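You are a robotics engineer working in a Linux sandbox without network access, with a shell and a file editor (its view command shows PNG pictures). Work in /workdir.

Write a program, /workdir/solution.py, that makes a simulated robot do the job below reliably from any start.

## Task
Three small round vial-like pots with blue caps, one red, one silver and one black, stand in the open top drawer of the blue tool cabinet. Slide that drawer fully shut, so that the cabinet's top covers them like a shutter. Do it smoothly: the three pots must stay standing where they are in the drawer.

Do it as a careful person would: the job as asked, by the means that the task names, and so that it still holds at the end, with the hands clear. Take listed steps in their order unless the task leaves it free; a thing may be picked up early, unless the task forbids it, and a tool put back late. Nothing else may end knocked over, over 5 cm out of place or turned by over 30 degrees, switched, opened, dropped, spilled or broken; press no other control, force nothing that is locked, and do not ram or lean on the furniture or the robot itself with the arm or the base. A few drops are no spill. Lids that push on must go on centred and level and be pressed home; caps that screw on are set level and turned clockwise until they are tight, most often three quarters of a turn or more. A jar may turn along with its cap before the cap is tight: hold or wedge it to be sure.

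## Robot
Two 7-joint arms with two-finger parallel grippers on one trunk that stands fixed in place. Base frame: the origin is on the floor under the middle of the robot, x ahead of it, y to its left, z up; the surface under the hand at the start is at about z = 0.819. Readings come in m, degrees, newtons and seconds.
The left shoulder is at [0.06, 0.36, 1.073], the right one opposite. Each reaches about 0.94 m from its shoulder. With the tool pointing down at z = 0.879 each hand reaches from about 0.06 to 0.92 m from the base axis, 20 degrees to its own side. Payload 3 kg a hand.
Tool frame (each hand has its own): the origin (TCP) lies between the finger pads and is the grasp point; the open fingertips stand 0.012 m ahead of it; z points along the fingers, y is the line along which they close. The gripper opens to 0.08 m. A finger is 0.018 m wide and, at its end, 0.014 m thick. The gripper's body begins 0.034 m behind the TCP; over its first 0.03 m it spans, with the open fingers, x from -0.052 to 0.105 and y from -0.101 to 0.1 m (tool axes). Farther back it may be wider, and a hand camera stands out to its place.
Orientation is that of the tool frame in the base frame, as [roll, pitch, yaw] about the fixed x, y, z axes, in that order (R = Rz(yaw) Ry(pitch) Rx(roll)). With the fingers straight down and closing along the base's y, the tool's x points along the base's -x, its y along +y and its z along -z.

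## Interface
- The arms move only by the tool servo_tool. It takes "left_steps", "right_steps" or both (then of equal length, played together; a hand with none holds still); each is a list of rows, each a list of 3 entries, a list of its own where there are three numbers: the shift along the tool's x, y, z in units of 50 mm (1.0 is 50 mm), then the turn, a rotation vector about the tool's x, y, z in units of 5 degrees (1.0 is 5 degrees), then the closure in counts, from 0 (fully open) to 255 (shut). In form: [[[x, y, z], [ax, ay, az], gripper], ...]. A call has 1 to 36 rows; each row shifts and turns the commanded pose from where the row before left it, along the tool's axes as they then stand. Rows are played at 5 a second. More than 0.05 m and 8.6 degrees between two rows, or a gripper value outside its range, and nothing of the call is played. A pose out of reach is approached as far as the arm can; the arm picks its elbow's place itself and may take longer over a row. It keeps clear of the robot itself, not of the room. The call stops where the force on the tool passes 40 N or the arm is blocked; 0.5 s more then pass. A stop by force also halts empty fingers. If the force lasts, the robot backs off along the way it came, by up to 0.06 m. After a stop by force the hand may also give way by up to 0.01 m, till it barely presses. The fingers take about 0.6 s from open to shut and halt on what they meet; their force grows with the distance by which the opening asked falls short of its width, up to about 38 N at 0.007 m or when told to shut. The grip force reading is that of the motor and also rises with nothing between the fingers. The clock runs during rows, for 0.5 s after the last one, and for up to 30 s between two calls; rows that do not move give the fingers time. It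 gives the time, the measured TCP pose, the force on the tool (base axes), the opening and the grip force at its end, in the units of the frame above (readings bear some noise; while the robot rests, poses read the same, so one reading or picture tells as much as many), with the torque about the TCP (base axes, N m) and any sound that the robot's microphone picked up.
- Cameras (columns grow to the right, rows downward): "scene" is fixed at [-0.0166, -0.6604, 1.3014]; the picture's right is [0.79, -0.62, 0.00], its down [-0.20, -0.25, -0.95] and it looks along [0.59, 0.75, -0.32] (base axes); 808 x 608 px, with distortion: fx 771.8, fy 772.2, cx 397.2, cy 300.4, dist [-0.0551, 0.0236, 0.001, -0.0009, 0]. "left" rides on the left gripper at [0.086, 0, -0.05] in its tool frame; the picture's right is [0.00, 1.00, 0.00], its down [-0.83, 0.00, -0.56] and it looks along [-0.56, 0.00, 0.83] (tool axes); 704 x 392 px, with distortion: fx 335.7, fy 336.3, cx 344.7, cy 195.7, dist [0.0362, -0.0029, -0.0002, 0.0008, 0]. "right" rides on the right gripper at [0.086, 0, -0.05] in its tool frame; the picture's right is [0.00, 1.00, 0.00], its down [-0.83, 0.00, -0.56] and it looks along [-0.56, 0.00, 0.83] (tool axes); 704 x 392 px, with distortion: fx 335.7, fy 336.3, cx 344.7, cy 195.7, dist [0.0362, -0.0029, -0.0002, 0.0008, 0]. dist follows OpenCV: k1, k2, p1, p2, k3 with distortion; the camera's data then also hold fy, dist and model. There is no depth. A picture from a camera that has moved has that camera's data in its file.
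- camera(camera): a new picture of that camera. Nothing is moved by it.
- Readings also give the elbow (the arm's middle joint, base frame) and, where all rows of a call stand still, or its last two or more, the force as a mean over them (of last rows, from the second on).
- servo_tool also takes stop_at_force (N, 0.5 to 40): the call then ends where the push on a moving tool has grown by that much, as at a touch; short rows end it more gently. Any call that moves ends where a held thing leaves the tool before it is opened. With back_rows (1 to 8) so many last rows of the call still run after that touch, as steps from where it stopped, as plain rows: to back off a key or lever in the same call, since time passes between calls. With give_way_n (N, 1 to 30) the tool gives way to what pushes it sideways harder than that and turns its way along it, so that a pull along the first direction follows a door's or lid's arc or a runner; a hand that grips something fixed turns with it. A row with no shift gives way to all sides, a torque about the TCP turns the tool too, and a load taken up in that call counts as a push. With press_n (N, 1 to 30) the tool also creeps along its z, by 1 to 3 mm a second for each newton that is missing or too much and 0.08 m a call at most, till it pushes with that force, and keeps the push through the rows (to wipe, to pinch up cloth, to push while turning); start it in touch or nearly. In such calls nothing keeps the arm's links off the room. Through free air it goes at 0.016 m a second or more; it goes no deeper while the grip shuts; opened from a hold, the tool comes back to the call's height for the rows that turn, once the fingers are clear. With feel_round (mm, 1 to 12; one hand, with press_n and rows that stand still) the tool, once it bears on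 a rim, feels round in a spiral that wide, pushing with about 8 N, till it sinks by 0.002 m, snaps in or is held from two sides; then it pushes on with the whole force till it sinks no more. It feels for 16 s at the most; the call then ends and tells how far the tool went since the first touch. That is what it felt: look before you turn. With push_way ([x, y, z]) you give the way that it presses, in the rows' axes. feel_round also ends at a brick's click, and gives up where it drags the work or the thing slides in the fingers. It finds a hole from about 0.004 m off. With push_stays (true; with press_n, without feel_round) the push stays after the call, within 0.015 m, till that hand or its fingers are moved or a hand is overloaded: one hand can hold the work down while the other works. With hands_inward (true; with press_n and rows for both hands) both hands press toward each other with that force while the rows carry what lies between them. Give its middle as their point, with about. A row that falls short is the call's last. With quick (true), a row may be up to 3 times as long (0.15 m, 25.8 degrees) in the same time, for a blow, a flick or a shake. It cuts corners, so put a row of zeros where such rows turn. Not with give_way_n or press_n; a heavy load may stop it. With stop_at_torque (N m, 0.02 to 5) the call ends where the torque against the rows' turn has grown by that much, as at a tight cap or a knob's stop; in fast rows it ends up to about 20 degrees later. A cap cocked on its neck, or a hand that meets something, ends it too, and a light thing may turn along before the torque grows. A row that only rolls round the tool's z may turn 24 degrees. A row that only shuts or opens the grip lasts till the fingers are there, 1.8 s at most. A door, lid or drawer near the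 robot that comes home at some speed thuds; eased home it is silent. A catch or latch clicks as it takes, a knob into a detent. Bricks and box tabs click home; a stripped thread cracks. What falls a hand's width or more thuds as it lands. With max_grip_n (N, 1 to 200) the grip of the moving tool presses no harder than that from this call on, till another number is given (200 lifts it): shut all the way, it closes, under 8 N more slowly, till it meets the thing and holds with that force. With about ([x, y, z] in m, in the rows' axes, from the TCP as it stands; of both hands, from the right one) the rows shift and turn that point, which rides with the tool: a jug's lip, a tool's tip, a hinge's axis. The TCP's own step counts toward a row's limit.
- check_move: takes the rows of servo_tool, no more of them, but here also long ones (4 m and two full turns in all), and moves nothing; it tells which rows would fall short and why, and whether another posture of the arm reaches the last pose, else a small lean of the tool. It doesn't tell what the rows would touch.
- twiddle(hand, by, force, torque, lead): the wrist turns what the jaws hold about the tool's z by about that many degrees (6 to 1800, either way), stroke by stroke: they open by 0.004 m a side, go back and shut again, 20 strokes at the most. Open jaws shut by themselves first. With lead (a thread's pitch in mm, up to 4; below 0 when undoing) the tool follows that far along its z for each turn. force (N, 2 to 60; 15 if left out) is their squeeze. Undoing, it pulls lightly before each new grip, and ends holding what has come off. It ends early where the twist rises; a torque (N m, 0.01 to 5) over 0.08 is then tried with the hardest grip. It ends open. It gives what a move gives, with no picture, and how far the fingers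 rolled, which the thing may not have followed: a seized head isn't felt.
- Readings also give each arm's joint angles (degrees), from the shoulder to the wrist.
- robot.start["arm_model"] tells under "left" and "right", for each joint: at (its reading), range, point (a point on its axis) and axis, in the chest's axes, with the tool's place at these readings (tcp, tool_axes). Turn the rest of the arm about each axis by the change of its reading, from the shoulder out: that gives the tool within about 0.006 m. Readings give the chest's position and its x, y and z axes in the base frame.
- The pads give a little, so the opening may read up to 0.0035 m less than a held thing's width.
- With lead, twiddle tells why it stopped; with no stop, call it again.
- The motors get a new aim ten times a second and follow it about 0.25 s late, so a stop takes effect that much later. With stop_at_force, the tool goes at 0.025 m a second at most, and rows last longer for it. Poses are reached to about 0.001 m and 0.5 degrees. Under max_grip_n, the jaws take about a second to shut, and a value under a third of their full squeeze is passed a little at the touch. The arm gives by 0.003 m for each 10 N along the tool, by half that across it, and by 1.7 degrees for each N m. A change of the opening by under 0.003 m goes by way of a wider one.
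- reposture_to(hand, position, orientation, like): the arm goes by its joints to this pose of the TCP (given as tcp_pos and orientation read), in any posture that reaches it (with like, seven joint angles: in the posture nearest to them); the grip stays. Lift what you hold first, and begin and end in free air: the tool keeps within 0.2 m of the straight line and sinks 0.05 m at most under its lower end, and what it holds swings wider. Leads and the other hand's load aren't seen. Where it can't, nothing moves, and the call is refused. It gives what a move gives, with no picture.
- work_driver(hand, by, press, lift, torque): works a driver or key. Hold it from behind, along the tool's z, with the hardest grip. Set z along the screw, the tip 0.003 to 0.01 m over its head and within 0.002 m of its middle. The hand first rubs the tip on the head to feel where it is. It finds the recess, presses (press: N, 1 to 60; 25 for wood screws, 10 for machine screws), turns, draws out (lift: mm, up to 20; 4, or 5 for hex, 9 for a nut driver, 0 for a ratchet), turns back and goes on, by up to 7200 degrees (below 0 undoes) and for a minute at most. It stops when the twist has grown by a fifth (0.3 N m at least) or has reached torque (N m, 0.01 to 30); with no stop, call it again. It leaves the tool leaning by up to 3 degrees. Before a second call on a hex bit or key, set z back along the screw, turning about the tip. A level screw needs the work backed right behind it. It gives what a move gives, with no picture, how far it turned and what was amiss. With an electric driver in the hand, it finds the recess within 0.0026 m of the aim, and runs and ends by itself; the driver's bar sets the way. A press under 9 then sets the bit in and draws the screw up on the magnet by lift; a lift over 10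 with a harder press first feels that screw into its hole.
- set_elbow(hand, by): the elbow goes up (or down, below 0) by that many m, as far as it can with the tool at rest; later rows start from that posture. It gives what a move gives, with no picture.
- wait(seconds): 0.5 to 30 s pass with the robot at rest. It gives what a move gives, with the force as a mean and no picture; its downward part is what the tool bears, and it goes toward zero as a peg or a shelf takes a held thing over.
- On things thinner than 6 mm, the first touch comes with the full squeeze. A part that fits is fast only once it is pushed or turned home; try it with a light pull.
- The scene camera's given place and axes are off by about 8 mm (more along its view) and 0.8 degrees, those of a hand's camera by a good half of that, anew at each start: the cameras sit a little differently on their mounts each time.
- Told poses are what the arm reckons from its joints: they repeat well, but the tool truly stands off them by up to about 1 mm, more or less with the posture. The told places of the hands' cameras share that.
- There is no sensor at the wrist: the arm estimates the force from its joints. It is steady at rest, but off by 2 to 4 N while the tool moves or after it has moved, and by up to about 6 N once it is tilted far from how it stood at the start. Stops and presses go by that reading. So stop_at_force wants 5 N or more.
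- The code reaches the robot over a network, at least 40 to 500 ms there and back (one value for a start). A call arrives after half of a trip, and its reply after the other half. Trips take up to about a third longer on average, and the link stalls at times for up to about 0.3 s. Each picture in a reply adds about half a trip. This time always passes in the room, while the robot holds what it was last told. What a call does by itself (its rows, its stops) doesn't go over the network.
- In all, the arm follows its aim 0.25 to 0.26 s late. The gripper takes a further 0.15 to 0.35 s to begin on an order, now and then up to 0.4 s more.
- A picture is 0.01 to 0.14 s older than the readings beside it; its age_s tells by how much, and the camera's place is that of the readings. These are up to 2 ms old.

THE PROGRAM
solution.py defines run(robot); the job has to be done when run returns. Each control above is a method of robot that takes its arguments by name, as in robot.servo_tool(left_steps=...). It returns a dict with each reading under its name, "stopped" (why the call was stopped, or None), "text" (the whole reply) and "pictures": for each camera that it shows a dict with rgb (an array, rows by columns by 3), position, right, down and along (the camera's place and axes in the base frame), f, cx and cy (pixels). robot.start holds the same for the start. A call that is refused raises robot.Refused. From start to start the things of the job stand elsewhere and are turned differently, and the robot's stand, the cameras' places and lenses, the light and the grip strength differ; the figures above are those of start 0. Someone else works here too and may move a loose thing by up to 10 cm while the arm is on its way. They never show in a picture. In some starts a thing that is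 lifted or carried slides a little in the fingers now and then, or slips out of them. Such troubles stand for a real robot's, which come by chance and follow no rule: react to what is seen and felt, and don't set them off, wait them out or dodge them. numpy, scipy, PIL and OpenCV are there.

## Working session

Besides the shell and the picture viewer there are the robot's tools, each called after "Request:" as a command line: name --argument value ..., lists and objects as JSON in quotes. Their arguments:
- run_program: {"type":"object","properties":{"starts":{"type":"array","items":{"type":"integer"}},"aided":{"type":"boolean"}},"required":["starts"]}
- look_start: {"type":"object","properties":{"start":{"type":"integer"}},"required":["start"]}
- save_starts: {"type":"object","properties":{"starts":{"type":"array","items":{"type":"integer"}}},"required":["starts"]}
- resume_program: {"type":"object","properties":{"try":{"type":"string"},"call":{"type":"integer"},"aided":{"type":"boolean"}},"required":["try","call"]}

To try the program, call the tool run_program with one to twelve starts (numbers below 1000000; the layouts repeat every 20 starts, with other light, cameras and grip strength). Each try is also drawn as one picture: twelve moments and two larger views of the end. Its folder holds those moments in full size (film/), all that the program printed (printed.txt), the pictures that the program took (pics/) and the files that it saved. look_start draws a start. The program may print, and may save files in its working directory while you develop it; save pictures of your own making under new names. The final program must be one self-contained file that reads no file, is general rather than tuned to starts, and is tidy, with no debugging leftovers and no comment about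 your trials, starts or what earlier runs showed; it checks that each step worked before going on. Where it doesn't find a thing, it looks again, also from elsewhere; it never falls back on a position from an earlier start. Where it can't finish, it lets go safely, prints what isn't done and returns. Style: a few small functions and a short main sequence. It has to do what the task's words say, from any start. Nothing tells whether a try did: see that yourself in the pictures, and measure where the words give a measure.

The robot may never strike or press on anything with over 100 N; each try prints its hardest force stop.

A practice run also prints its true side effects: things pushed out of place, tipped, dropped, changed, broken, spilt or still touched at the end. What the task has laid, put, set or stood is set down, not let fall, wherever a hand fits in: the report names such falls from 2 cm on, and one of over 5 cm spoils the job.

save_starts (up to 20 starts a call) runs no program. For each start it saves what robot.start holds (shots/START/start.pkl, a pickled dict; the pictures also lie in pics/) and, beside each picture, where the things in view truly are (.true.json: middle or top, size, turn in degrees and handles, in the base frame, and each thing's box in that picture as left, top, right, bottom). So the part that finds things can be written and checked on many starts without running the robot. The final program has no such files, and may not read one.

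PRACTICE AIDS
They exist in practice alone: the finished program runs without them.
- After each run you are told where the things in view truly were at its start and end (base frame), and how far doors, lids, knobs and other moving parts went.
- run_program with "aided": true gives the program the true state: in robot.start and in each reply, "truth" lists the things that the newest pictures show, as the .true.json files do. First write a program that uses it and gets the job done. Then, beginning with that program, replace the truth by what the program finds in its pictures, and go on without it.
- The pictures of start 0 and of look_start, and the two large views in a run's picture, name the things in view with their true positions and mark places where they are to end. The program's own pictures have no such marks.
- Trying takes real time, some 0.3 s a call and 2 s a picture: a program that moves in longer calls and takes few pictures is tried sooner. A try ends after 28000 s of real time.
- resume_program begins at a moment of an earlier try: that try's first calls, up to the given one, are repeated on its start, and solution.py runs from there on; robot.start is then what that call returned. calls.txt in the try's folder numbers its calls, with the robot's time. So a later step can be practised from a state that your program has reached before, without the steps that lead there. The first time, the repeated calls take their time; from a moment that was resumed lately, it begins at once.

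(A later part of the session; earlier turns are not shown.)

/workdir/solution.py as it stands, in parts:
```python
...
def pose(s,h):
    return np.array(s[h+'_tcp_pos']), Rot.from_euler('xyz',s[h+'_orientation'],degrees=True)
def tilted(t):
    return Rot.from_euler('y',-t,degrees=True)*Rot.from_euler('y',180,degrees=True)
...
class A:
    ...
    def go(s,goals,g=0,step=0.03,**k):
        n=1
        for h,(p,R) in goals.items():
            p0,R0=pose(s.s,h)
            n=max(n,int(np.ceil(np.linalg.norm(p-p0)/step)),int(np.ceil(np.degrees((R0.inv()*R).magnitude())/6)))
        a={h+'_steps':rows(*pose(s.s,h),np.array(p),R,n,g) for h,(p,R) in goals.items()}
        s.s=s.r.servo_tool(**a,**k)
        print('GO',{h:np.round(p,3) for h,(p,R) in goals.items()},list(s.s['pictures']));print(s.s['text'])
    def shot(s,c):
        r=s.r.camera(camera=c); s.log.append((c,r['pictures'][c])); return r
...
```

View /workdir/runs/002_start0/film.png

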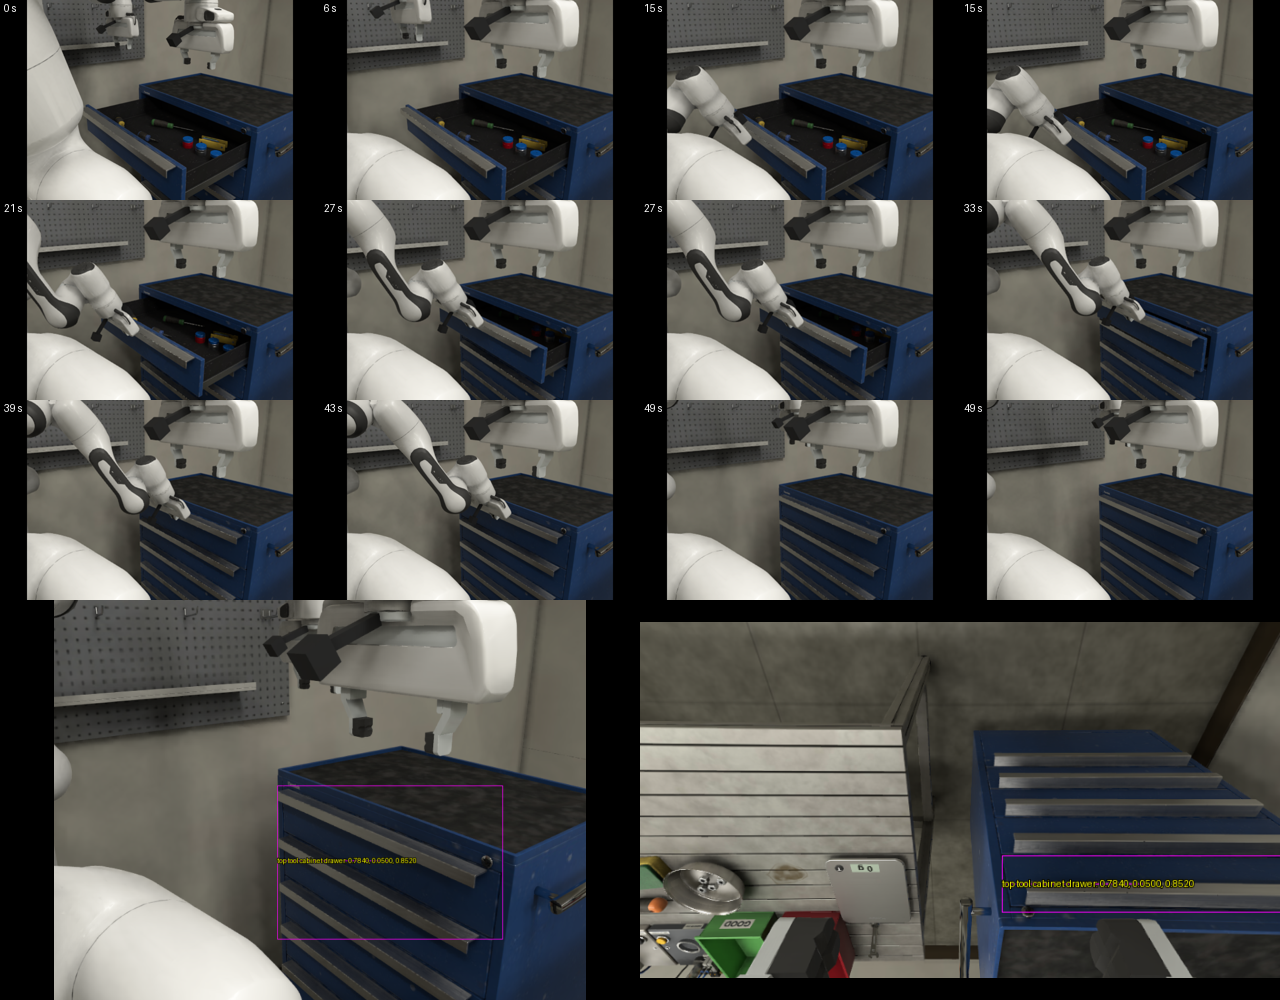

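```bash
cd /workdir; ls runs/002_start0 runs/002_start0/pics; grep -E "^GO|^\[|time_s|left_tcp|left_orie|left_ft|left_joint|left_elbow|sound|stop|hear|click|thud" runs/002_start0/printed.txt | paste -sd' ' | sed 's/GO/\nGO/g'; cat runs/002_start0/calls.txt | cut -c1-150 | head -50
```

```text
runs/002_start0:
calls.txt
film
film.png
log.pkl
pics
printed.txt
solution.py

runs/002_start0/pics:
000_left.json
000_left.png
000_right.json
000_right.png
000_scene.json
000_scene.png
002_left.json
002_left.png
003_right.json
003_right.png
006_left.json
006_left.png
008_left.json
008_left.png
010_left.json
010_left.png
013_left.json
013_left.png
014_scene.json
014_scene.png
016_left.json
016_left.png
019_left.json
019_left.png
021_left.json
021_left.png
024_left.json
024_left.png
026_left.json
026_left.png
029_left.json
029_left.png
031_left.json
031_left.png
033_left.json
033_left.png
036_left.json
036_left.png
038_left.json
038_left.png
040_left.json
040_left.png
041_scene.json
041_scene.png
043_left.json
043_left.png
045_left.json
045_left.png
048_left.json
048_left.png

GO {'left': array([0.3 , 0.25, 1.22]), 'right': array([ 0.3 , -0.25,  1.22])} [] time_s: 2.8 left_tcp_pos: [0.3011, 0.2502, 1.2193] left_orientation: [-180.0, 0.0, 180.0] left_ft_force: [1.2, 0.6, -0.1] left_joint angles: [10.1, -53.9, 8.5, 140.7, 6.9, 92.9, 15.5] left_elbow: [-0.1461, 0.3851, 1.325] 
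GO {'left': array([0.28, 0.05, 1.25]), 'right': array([ 0.3 , -0.36,  1.22])} [] time_s: 6.0 left_tcp_pos: [0.2795, 0.0503, 1.2502] left_orientation: [-180.0, 0.0, 180.0] left_ft_force: [1.8, 0.2, 0.3] left_joint angles: [12.3, -37.9, 29.1, 122.4, 17.4, 91.8, 36.6] left_elbow: [-0.083, 0.35, 1.3671] 
GO {'left': array([0.268, 0.05 , 1.06 ])} [] time_s: 9.0 left_tcp_pos: [0.2673, 0.0501, 1.0605] left_orientation: [-179.8, 14.8, -179.8] left_ft_force: [0.9, 0.3, 0.4] left_joint angles: [16.4, -47.0, 43.3, 155.3, 23.0, 54.6, 39.8] left_elbow: [-0.138, 0.359, 1.332] 
GO {'left': array([0.278, 0.05 , 1.   ])} [] time_s: 10.5 left_tcp_pos: [0.2781, 0.0503, 0.9997] left_orientation: [179.9, 30.3, 179.7] left_ft_force: [0.6, 1.6, -0.6] left_joint angles: [12.9, -47.3, 58.9, 165.1, 22.4, 31.7, 48.0] left_elbow: [-0.1538, 0.3369, 1.319] 
GO {'left': array([0.283, 0.05 , 0.915])} [] time_s: 14.8 left_tcp_pos: [0.2824, 0.0493, 0.9155] left_orientation: [-179.9, 29.8, -179.9] left_ft_force: [1.2, 0.4, -0.1] left_joint angles: [-2.0, -34.6, 77.5, 167.4, 21.5, 13.6, 55.0] left_elbow: [-0.1019, 0.274, 1.343] 
GO {'left': array([0.332, 0.05 , 0.915])} [] time_s: 18.1 left_tcp_pos: [0.3323, 0.0506, 0.9145] left_orientation: [179.6, 30.0, 179.8] left_ft_force: [-3.4, 2.2, 0.8] left_joint angles: [-16.5, -30.5, 81.9, 163.8, 16.5, 9.0, 51.3] left_elbow: [-0.061, 0.2389, 1.3511] [0.2799] 
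GO {'left': array([0.382, 0.05 , 0.915])} [] time_s: 21.1 left_tcp_pos: [0.3815, 0.0501, 0.9146] left_orientation: [-179.9, 29.8, -179.9] left_ft_force: [-5.2, 3.5, -1.4] left_joint angles: [-31.7, -26.7, 88.1, 159.2, 12.1, 5.8, 48.3] left_elbow: [-0.016, 0.2168, 1.3569] [0.2306] 
GO {'left': array([0.432, 0.05 , 0.915])} [] time_s: 24.1 left_tcp_pos: [0.4323, 0.0493, 0.9158] left_orientation: [-179.8, 29.9, -179.9] left_ft_force: [-3.3, 1.4, -2.6] left_joint angles: [-48.5, -24.4, 97.3, 153.4, 8.3, 4.4, 45.6] left_elbow: [0.028, 0.2012, 1.3559] [0.1801] 
GO {'left': array([0.482, 0.05 , 0.915])} [] time_s: 27.2 left_tcp_pos: [0.4813, 0.05, 0.9164] left_orientation: [180.0, 30.4, 179.8] left_ft_force: [-3.0, -1.2, -3.0] left_joint angles: [-65.2, -23.9, 108.1, 147.2, 6.0, 3.7, 42.6] left_elbow: [0.068, 0.19, 1.3522] [0.1309] 
GO {'left': array([0.531, 0.05 , 0.915])} [] time_s: 30.3 left_tcp_pos: [0.5322, 0.0499, 0.9159] left_orientation: [179.7, 30.0, 179.7] left_ft_force: [-3.1, 0.5, 0.2] left_joint angles: [-82.2, -24.5, 120.0, 139.6, 5.8, 5.2, 38.5] left_elbow: [0.108, 0.1829, 1.3429] [0.08] 
GO {'left': array([0.582, 0.05 , 0.915])} [] time_s: 33.3 left_tcp_pos: [0.5826, 0.0499, 0.916] left_orientation: [-179.9, 30.1, -179.9] left_ft_force: [-2.5, -0.7, -1.6] left_joint angles: [-96.5, -26.9, 130.2, 131.7, 7.8, 6.6, 33.8] left_elbow: [0.144, 0.178, 1.3308] [0.0299] 
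GO {'left': array([0.591, 0.05 , 0.915])} [] time_s: 35.3 left_tcp_pos: [0.5907, 0.0508, 0.9145] left_orientation: [-179.9, 30.2, -179.8] left_ft_force: [0.0, 0.6, 2.4] left_joint angles: [-98.6, -27.6, 131.7, 130.4, 8.3, 6.6, 33.1] left_elbow: [0.15, 0.1769, 1.3279] [0.0214] 
GO {'left': array([0.599, 0.05 , 0.915])} [] time_s: 37.2 left_tcp_pos: [0.5985, 0.0507, 0.9139] left_orientation: [-179.7, 29.7, -179.6] left_ft_force: [-1.8, 0.7, 0.2] left_joint angles: [-101.1, -27.8, 133.6, 128.9, 8.8, 7.5, 32.0] left_elbow: [0.1572, 0.177, 1.3261] [0.0137] 
GO {'left': array([0.606, 0.05 , 0.915])} [] time_s: 39.0 left_tcp_pos: [0.6074, 0.049, 0.9158] left_orientation: [179.8, 29.9, 179.7] left_ft_force: [1.8, -0.2, -0.3] left_joint angles: [-102.5, -28.5, 134.5, 127.2, 8.9, 8.1, 31.1] left_elbow: [0.1611, 0.1759, 1.3229] [0.0029] 
GO {'left': array([0.615, 0.05 , 0.915])} [] time_s: 40.9 left_tcp_pos: [0.6123, 0.0495, 0.9155] left_orientation: [179.8, 29.9, 179.6] left_ft_force: [-8.3, 2.0, 2.4] left_joint angles: [-103.7, -28.9, 135.3, 126.3, 9.2, 8.4, 30.5] left_elbow: [0.1651, 0.1759, 1.321] heard: click [-0.0] 
GO {'left': array([0.62 , 0.05 , 0.915])} [] time_s: 43.0 left_tcp_pos: [0.6123, 0.0497, 0.9159] left_orientation: [180.0, 29.8, 180.0] left_ft_force: [-4.1, 0.3, 3.4] left_joint angles: [-103.6, -28.9, 135.2, 126.3, 9.6, 8.5, 30.5] left_elbow: [0.1639, 0.176, 1.3219] stopped in row 5 (left hand): the force on the tool changed by as much as was asked; the commanded pose now lies on the row's line, as far along as the tool got [-0.0] 
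GO {'left': array([0.532, 0.05 , 0.916])} [] time_s: 44.7 left_tcp_pos: [0.5333, 0.05, 0.915] left_orientation: [-179.6, 30.2, -179.8] left_ft_force: [1.7, 1.7, -1.2] left_joint angles: [-82.5, -24.9, 120.6, 139.7, 8.3, 4.5, 36.9] left_elbow: [0.108, 0.1812, 1.342] 
GO {'left': array([0.492, 0.05 , 1.016])} [] time_s: 46.4 left_tcp_pos: [0.4924, 0.0488, 1.0154] left_orientation: [179.8, 30.0, 180.0] left_ft_force: [1.7, 1.3, -0.2] left_joint angles: [-37.0, -22.9, 76.5, 143.3, 6.4, 19.5, 37.4] left_elbow: [0.024, 0.2331, 1.3719] 
GO {'left': array([0.532, 0.05 , 1.216])} [] time_s: 48.6 left_tcp_pos: [0.5324, 0.0493, 1.2164] left_orientation: [179.9, -0.2, -179.7] left_ft_force: [1.0, -0.3, -1.1] left_joint angles: [-31.3, 1.9, 65.6, 96.1, -1.7, 83.3, 34.9] left_elbow: [0.137, 0.3191, 1.388]
1 2.8 s servo_tool
2 2.9 s camera
3 3.1 s camera
4 6.0 s servo_tool
5 6.1 s camera
6 9.0 s servo_tool
7 9.1 s camera
8 10.5 s servo_tool
9 10.7 s camera
10 14.8 s servo_tool
11 14.9 s camera
12 15.1 s camera
13 18.1 s servo_tool
14 18.2 s camera
15 21.1 s servo_tool
16 21.2 s camera
17 24.1 s servo_tool
18 24.3 s camera
19 27.2 s servo_tool
20 27.3 s camera
21 30.3 s servo_tool
22 30.4 s camera
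23 33.3 s servo_tool
24 33.5 s camera
25 35.3 s servo_tool
26 35.5 s camera
27 37.2 s servo_tool
28 37.3 s camera
29 39.0 s servo_tool
30 39.2 s camera
31 40.9 s servo_tool
32 41.0 s camera
33 43.0 s servo_tool
34 43.1 s camera
35 43.3 s camera
36 44.7 s servo_tool
37 44.9 s camera
38 46.4 s servo_tool
39 46.5 s camera
40 48.6 s servo_tool
41 48.8 s camera
```

```bash
cd /workdir; python3 -c "
import pickle,cv2,numpy as np
L=[p for c,p in pickle.load(open('runs/002_start0/log.pkl','rb')) if c!='scene']
print(len(L))
ims=[L[i]['rgb'][::-1,::-1,::-1] for i in (0,1,2,3,4,5,-4,-3,-2,-1)]
cv2.imwrite('view/a.png',np.vstack([np.hstack(ims[i:i+2]) for i in range(0,10,2)]))
"
```

```text
20
```

View /workdir/view/a.png

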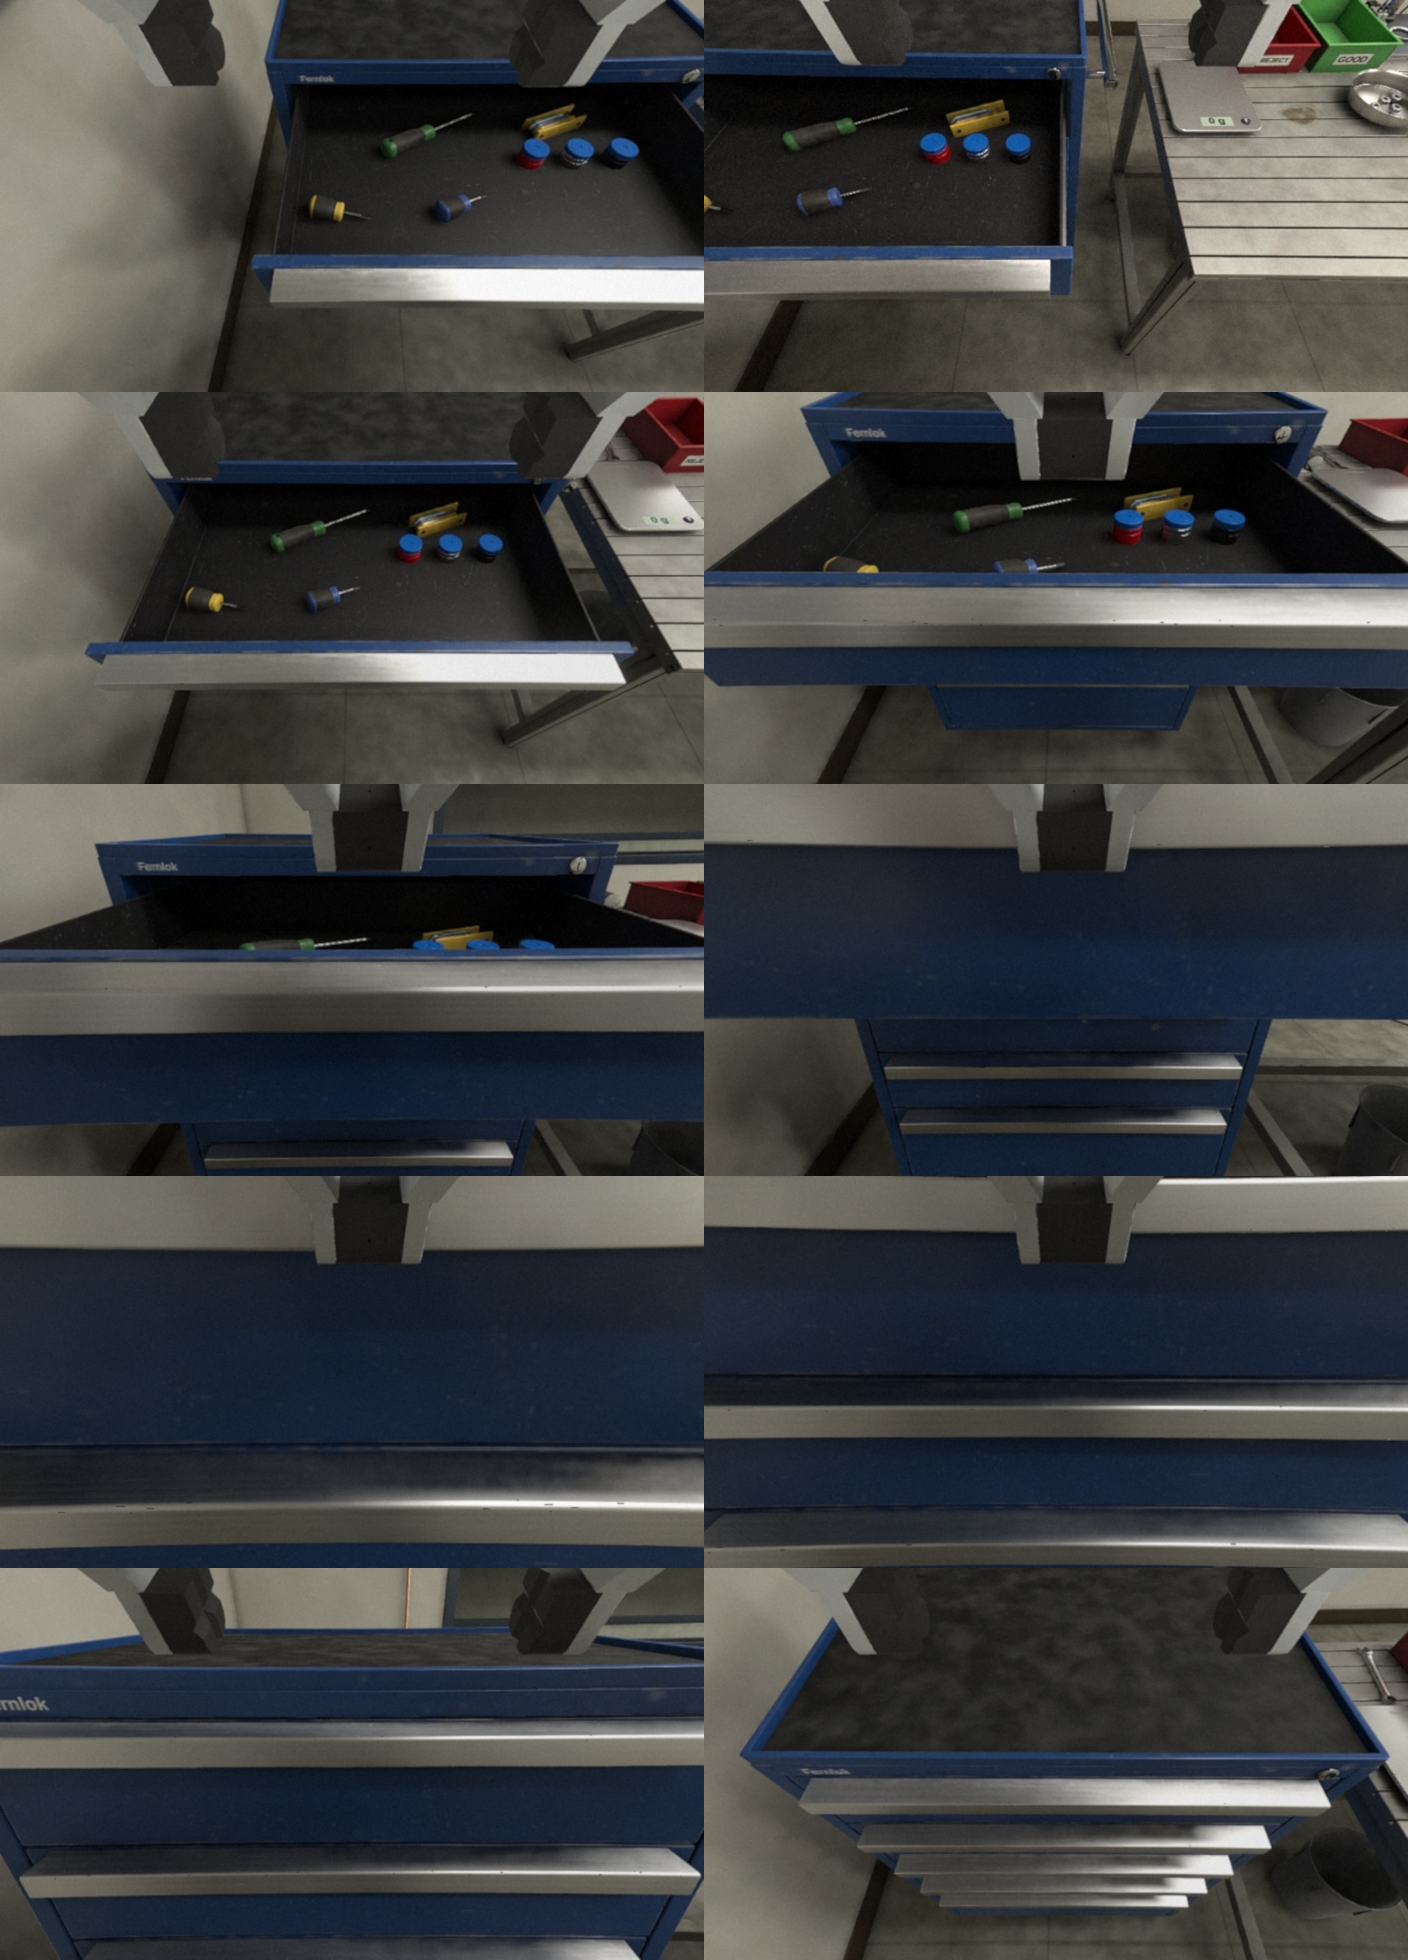

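```bash
cd /workdir; cp solution.py explore1.py; python3 - <<'E'
s=open('explore1.py').read()
s=s[:s.index('def run')].replace("print('GO',{h:np.round(p,3) for h,(p,R) in goals.items()},list(s.s['pictures']));print(s.s['text'])","s.show()")
s+='''
    def show(s):
        r=s.s; print(r['time_s'],r['left_tcp_pos'],r['left_orientation'],r['left_ft_force'],r['left_joint angles'],r['stopped'],r.get('heard'))
def run(robot):
    a=A(robot)
    d=[t for t in robot.start['truth'] if 'top tool' in t['name']][0]
    hx,hy,hz=d['handles'][0]
    V=np.array; h='left'
    a.go({'left':(V([0.26,0.15,1.30]),tilted(5)),'right':(V([0.30,-0.36,1.25]),tilted(0))},g=255)
    a.go({'left':(V([0.26,0.03,1.30]),tilted(5))},g=255)
    a.shot(h)
    a.go({h:(V([0.24,0.03,1.10]),tilted(15))},g=255)
    a.shot(h)
    y=np.clip(0,hy-0.05,hy+0.05)
    a.go({h:(V([hx-0.045,y,1.0]),tilted(30))},g=255)
    a.shot(h)
    a.go({h:(V([hx-0.045,y,hz+0.003]),tilted(30))},g=255,step=0.02,stop_at_force=10)
    p,R=pose(a.s,h)
    steps=[(hx+0.3-0.016-0.015-p[0])/14]*14+[0.0015]*22
    a.s=robot.servo_tool(left_steps=[[(R.inv().apply([k,0,0])/0.05).tolist(),[0,0,0],255] for k in steps],stop_at_force=15)
    a.show(); print(list(a.s))
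    a.shot('scene')
    p,R=pose(a.s,h)
    a.go({h:(p+[-0.03,0,0],R)},g=255,step=0.01)
    a.go({h:(V([hx+0.3-0.045,y,1.0]),tilted(30))},g=255)
    a.shot(h)
    a.go({h:(V([hx+0.3-0.08,y,1.12]),tilted(15))},g=255)
    a.shot(h)
    a.go({h:(V([hx+0.3-0.08,y,1.2]),tilted(0))},g=255)
    a.shot(h)
    pickle.dump((d,a.log),open('log.pkl','wb'))
'''
open('solution.py','w').write(s)
E
```

```text
(no output)
```

Request:
run_program --starts '[1,3,4,5,8,9,10,11,13,14,15,19]' --aided true

```text
start 1: the program ran to its end; ended at 24 s after 17 calls; force stops 2, the hardest at 40 N; side effects: none; picture: runs/003_start1/film.png
truly, at the start (base frame, m): top tool cabinet drawer middle [0.534, 0.0, 0.852], slid to 0.3 (shut 0.0, open 0.375); capped workpiece middle [0.591, -0.129, 0.831], turned -90.0 degrees; capped workpiece middle [0.591, -0.199, 0.831], turned -90.0 degrees; capped workpiece middle [0.591, -0.269, 0.831], turned -90.0 degrees; cap middle [0.591, -0.199, 0.847], turned -90.0 degrees; cap middle [0.591, -0.269, 0.847], turned -90.0 degrees; cap middle [0.591, -0.129, 0.847], turned -90.0 degrees; stubby screwdriver middle [0.481, 0.191, 0.835], turned -98.0 degrees; hex key set middle [0.728, -0.151, 0.833], turned -68.0 degrees; flat screwdriver middle [0.656, 0.028, 0.834], turned -59.0 degrees; stubby screwdriver middle [0.496, 0.001, 0.835], turned -64.0 degrees
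truly, at the end (base frame, m): top tool cabinet drawer middle [0.59, 0.0, 0.852], slid to 0.2433 (shut 0.0, open 0.375); capped workpiece middle [0.643, -0.129, 0.831], turned -90.0 degrees; capped workpiece middle [0.645, -0.199, 0.831], turned -90.0 degrees; capped workpiece middle [0.643, -0.269, 0.831], turned -90.0 degrees; stubby screwdriver middle [0.552, 0.001, 0.835], turned -64.0 degrees; cap middle [0.643, -0.129, 0.847], turned -90.0 degrees; flat screwdriver middle [0.712, 0.028, 0.834], turned -59.0 degrees; cap middle [0.645, -0.199, 0.847], turned -90.0 degrees; stubby screwdriver middle [0.531, 0.192, 0.835], turned -98.0 degrees; hex key set middle [0.783, -0.151, 0.833], turned -68.0 degrees; cap middle [0.643, -0.269, 0.847], turned -90.0 degrees
truly, parts that move: top tool cabinet drawer slides from 0 (shut) to 375 (open) mm: 300 at the start, 243.3 to 300 on the way, 243.3 at the end
3.2 [0.2602, 0.1494, 1.3002] [179.7, 4.9, 179.9] [1.2, -0.9, 0.9] [14.6, -50.4, 18.0, 125.4, 11.4, 99.1, 29.0] None None
4.7 [0.2605, 0.0296, 1.3002] [180.0, 4.9, -180.0] [0.1, -2.9, -0.8] [12.7, -37.7, 31.1, 114.5, 15.4, 94.9, 40.7] None None
7.1 [0.24, 0.0293, 1.1004] [-179.8, 15.0, -179.8] [-1.1, -2.0, 2.2] [18.0, -49.6, 43.0, 149.7, 22.3, 62.4, 43.1] None None
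9.2 [0.333, -0.0001, 1.0003] [180.0, 29.9, 179.9] [-0.4, -1.7, -0.2] [-4.8, -35.8, 67.5, 153.9, 14.3, 26.8, 50.6] None None
13.6 [0.3333, 0.0, 0.915] [-179.8, 30.0, -180.0] [-0.7, -0.5, 1.9] [-24.4, -30.2, 90.3, 156.2, 11.9, 11.9, 57.7] None None
15.7 [0.3623, 0.0001, 0.9146] [-179.8, 29.9, -180.0] [-0.6, -2.3, 0.7] [-32.7, -28.7, 94.0, 153.8, 10.1, 10.4, 55.6] stopped in row 2 (left hand): the force on the tool passed its limit at 40 N (the readings are from after the stop); the commanded pose is now the measured one None
['stopped', 'text', 'time_s', 'left_tcp_pos', 'left_orientation', 'left_ft_force', 'left_wrist_torque', 'left_finger_gap', 'left_grip_force', 'left_joint angles', 'left_elbow', 'right_tcp_pos', 'right_orientation', 'right_ft_force', 'right_wrist_torque', 'right_finger_gap', 'right_grip_force', 'right_joint angles', 'right_elbow', "left joints allow a turn about the tool's z of", 'chest position', 'chest axes', 'stops so far', 'stopped in row 2 (left hand)', 'truth', 'pictures']
17.3 [0.3327, 0.0005, 0.9149] [-179.8, 30.0, -179.9] [-1.5, -1.4, 1.4] [-24.1, -30.2, 90.1, 156.3, 12.0, 11.9, 57.7] None None
19.0 [0.4312, -0.0001, 0.9427] [180.0, 29.6, 179.9] [-0.3, -0.8, 0.1] [-45.3, -25.6, 96.2, 146.3, 6.3, 12.8, 49.6] stopped in row 5 (left hand): the force on the tool passed its limit at 40 N (the readings are from after the stop); the commanded pose is now the measured one None
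21.8 [0.5976, 0.0001, 1.1194] [180.0, 14.7, 179.8] [-1.5, -2.0, 0.1] [-83.5, -21.1, 111.5, 103.0, 14.3, 56.7, 24.9] None None
23.4 [0.5979, 0.0, 1.2001] [-180.0, 0.4, -179.6] [-1.4, 0.6, 3.1] [-100.4, -27.8, 117.8, 76.7, 24.3, 89.1, 20.5] None None

start 3: the program ran to its end; ended at 36 s after 17 calls; force stops 0; side effects: none; picture: runs/003_start3/film.png
truly, at the start (base frame, m): top tool cabinet drawer middle [0.534, 0.1, 0.852], slid to 0.3 (shut 0.0, open 0.375); capped workpiece middle [0.64, 0.01, 0.831], turned -90.0 degrees; capped workpiece middle [0.64, -0.06, 0.831], turned -90.0 degrees; capped workpiece middle [0.64, -0.13, 0.831], turned -90.0 degrees; cap middle [0.64, -0.13, 0.847], turned -90.0 degrees; cap middle [0.64, -0.06, 0.847], turned -90.0 degrees; stubby screwdriver middle [0.53, 0.33, 0.835], turned -98.0 degrees; cap middle [0.64, 0.01, 0.847], turned -90.0 degrees; stubby screwdriver middle [0.545, 0.141, 0.835], turned -64.0 degrees; hex key set middle [0.728, -0.051, 0.833], turned -68.0 degrees; flat screwdriver middle [0.705, 0.167, 0.834], turned -59.0 degrees
truly, at the end (base frame, m): top tool cabinet drawer middle [0.834, 0.1, 0.852], slid to -0.0 (shut 0.0, open 0.375)
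truly, parts that move: top tool cabinet drawer slides from 0 (shut) to 375 (open) mm: 300 at the start, -0 to 300 on the way, -0 at the end; second tool cabinet drawer slides from 0 (shut) to 375 (open) mm: 0 at the start, 0 to 0 on the way, 0 at the end; third tool cabinet drawer slides from 0 (shut) to 375 (open) mm: 0 at the start, 0 to 0 on the way, 0 at the end
3.2 [0.26, 0.1507, 1.3003] [179.9, 5.2, -179.9] [-1.1, -0.1, -1.1] [12.7, -51.3, 18.7, 125.7, 12.4, 99.1, 27.9] None None
4.9 [0.2594, 0.0296, 1.3008] [180.0, 4.9, 179.8] [-0.5, 1.1, -0.1] [10.7, -38.6, 32.1, 114.4, 16.5, 95.3, 39.5] None None
7.2 [0.2394, 0.0301, 1.1] [-179.8, 14.7, -179.8] [-2.1, -0.1, 1.3] [16.5, -50.8, 44.1, 149.6, 24.0, 63.2, 41.7] None None
9.0 [0.3336, 0.05, 0.9998] [179.9, 30.1, 179.8] [-2.2, -1.1, 0.7] [1.2, -40.3, 60.8, 161.3, 20.4, 25.7, 42.7] None None
13.3 [0.3328, 0.0499, 0.9155] [-180.0, 30.1, 179.9] [-1.4, -2.0, 1.9] [-16.4, -30.6, 82.0, 163.8, 17.7, 8.6, 50.4] None None
29.3 [0.6619, 0.0502, 0.9142] [179.8, 29.8, 179.8] [-2.1, -0.7, 1.1] [-113.1, -33.3, 141.2, 117.1, 12.6, 11.5, 25.4] stopped in row 28 (left hand): the force on the tool changed by as much as was asked; the commanded pose now lies on the row's line, as far along as the tool got click
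['stopped', 'text', 'time_s', 'left_tcp_pos', 'left_orientation', 'left_ft_force', 'left_wrist_torque', 'left_finger_gap', 'left_grip_force', 'left_joint angles', 'left_elbow', 'right_tcp_pos', 'right_orientation', 'right_ft_force', 'right_wrist_torque', 'right_finger_gap', 'right_grip_force', 'right_joint angles', 'right_elbow', "left joints allow a turn about the tool's z of", 'chest position', 'chest axes', 'heard', 'stopped in row 28 (left hand)', 'truth', 'pictures']
31.0 [0.6324, 0.0496, 0.9136] [-179.9, 30.3, 180.0] [-0.1, -0.7, -0.6] [-107.3, -31.1, 137.7, 122.9, 12.2, 8.7, 27.5] None None
32.2 [0.6334, 0.0503, 1.0] [179.9, 29.8, -179.8] [0.0, -0.7, 0.0] [-97.4, -22.6, 125.8, 121.6, 4.6, 19.5, 30.9] None None
34.2 [0.5984, 0.0514, 1.1202] [-179.8, 14.9, 179.9] [0.8, -1.5, 0.5] [-88.2, -8.4, 117.2, 110.1, 0.3, 53.0, 29.7] None None
35.7 [0.5976, 0.0493, 1.1996] [179.9, 0.3, -179.9] [-0.5, -0.5, -1.6] [-101.2, -18.7, 121.3, 84.9, 15.8, 85.1, 20.2] None None

start 4: the program ran to its end; ended at 35 s after 17 calls; force stops 0; side effects: none; picture: runs/003_start4/film.png
truly, at the start (base frame, m): top tool cabinet drawer middle [0.484, -0.05, 0.852], slid to 0.3 (shut 0.0, open 0.375); capped workpiece middle [0.541, -0.169, 0.831], turned -90.0 degrees; capped workpiece middle [0.541, -0.239, 0.831], turned -90.0 degrees; capped workpiece middle [0.541, -0.309, 0.831], turned -90.0 degrees; stubby screwdriver middle [0.431, 0.152, 0.835], turned -98.0 degrees; cap middle [0.541, -0.309, 0.847], turned -90.0 degrees; cap middle [0.541, -0.239, 0.847], turned -90.0 degrees; flat screwdriver middle [0.606, -0.012, 0.834], turned -59.0 degrees; cap middle [0.541, -0.169, 0.847], turned -90.0 degrees; stubby screwdriver middle [0.446, -0.038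, 0.835], turned -64.0 degrees; hex key set middle [0.678, -0.201, 0.833], turned -68.0 degrees
truly, at the end (base frame, m): top tool cabinet drawer middle [0.784, -0.05, 0.852], slid to -0.0 (shut 0.0, open 0.375)
truly, parts that move: top tool cabinet drawer slides from 0 (shut) to 375 (open) mm: 300 at the start, -0 to 300 on the way, -0 at the end; second tool cabinet drawer slides from 0 (shut) to 375 (open) mm: 0 at the start, 0 to 0 on the way, 0 at the end; third tool cabinet drawer slides from 0 (shut) to 375 (open) mm: 0 at the start, 0 to 0 on the way, 0 at the end
2.8 [0.2599, 0.1507, 1.3003] [-179.9, 4.9, 179.8] [0.3, -1.0, 0.8] [19.4, -49.7, 15.4, 125.9, 9.5, 98.3, 31.5] None None
4.4 [0.2608, 0.0292, 1.2995] [179.8, 4.9, -180.0] [-0.7, -1.4, 0.9] [17.6, -35.9, 28.5, 114.6, 12.9, 94.2, 43.2] None None
6.7 [0.2397, 0.0302, 1.1003] [-179.8, 15.0, -179.8] [-0.1, -0.6, 0.1] [22.8, -46.8, 39.2, 150.2, 17.7, 60.9, 46.9] None None
8.3 [0.2832, -0.0004, 1.0006] [180.0, 29.8, 179.8] [0.5, -0.2, -0.4] [7.6, -37.7, 61.9, 157.1, 10.7, 30.5, 58.6] None None
12.6 [0.2835, 0.0004, 0.9146] [179.8, 30.3, -179.8] [-1.9, 0.9, 1.5] [-10.8, -31.3, 83.7, 159.7, 7.3, 15.6, 67.6] None None
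28.6 [0.6123, 0.0, 0.9148] [179.8, 30.2, -179.8] [-2.3, 0.6, 1.3] [-103.2, -32.0, 137.2, 120.3, 3.6, 12.1, 39.9] stopped in row 29 (left hand): the force on the tool changed by as much as was asked; the commanded pose now lies on the row's line, as far along as the tool got click
['stopped', 'text', 'time_s', 'left_tcp_pos', 'left_orientation', 'left_ft_force', 'left_wrist_torque', 'left_finger_gap', 'left_grip_force', 'left_joint angles', 'left_elbow', 'right_tcp_pos', 'right_orientation', 'right_ft_force', 'right_wrist_torque', 'right_finger_gap', 'right_grip_force', 'right_joint angles', 'right_elbow', "left joints allow a turn about the tool's z of", 'chest position', 'chest axes', 'heard', 'stopped in row 29 (left hand)', 'truth', 'pictures']
30.3 [0.5823, -0.0007, 0.9145] [179.8, 30.3, -179.8] [-1.1, 0.3, -0.9] [-96.6, -30.1, 132.9, 125.4, 2.7, 10.7, 42.5] None None
31.7 [0.5833, 0.0009, 0.9999] [-179.9, 29.9, 179.9] [0.3, 0.2, -1.7] [-87.6, -20.5, 122.3, 124.2, -3.8, 20.8, 43.2] None None
33.5 [0.5476, -0.0004, 1.1197] [180.0, 15.2, 180.0] [1.1, -1.2, -0.9] [-77.6, -4.6, 114.9, 112.4, -6.2, 53.7, 40.9] None None
35.0 [0.5482, 0.0, 1.1997] [179.8, 0.1, -180.0] [-0.5, -1.1, -0.6] [-91.2, -15.0, 119.8, 88.7, 12.8, 83.9, 28.0] None None

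start 5: the program ran to its end; ended at 35 s after 17 calls; force stops 0; side effects: none; picture: runs/003_start5/film.png
truly, at the start (base frame, m): top tool cabinet drawer middle [0.484, -0.05, 0.852], slid to 0.3 (shut 0.0, open 0.375); capped workpiece middle [0.599, -0.14, 0.831], turned -90.0 degrees; capped workpiece middle [0.599, -0.21, 0.831], turned -90.0 degrees; capped workpiece middle [0.599, -0.28, 0.831], turned -90.0 degrees; stubby screwdriver middle [0.489, 0.18, 0.835], turned -98.0 degrees; flat screwdriver middle [0.664, 0.017, 0.834], turned -59.0 degrees; stubby screwdriver middle [0.504, -0.009, 0.835], turned -64.0 degrees; cap middle [0.599, -0.28, 0.847], turned -90.0 degrees; cap middle [0.599, -0.21, 0.847], turned -90.0 degrees; cap middle [0.599, -0.14, 0.847], turned -90.0 degrees; hex key set middle [0.678, -0.201, 0.833], turned -68.0 degrees
truly, at the end (base frame, m): top tool cabinet drawer middle [0.784, -0.05, 0.852], slid to -0.0 (shut 0.0, open 0.375)
truly, parts that move: top tool cabinet drawer slides from 0 (shut) to 375 (open) mm: 300 at the start, -0 to 300 on the way, -0 at the end; second tool cabinet drawer slides from 0 (shut) to 375 (open) mm: 0 at the start, 0 to 0 on the way, 0 at the end
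3.6 [0.2601, 0.1511, 1.2995] [-180.0, 4.9, 180.0] [0.1, -0.4, 0.0] [21.0, -49.4, 14.7, 126.0, 8.7, 98.0, 32.6] None None
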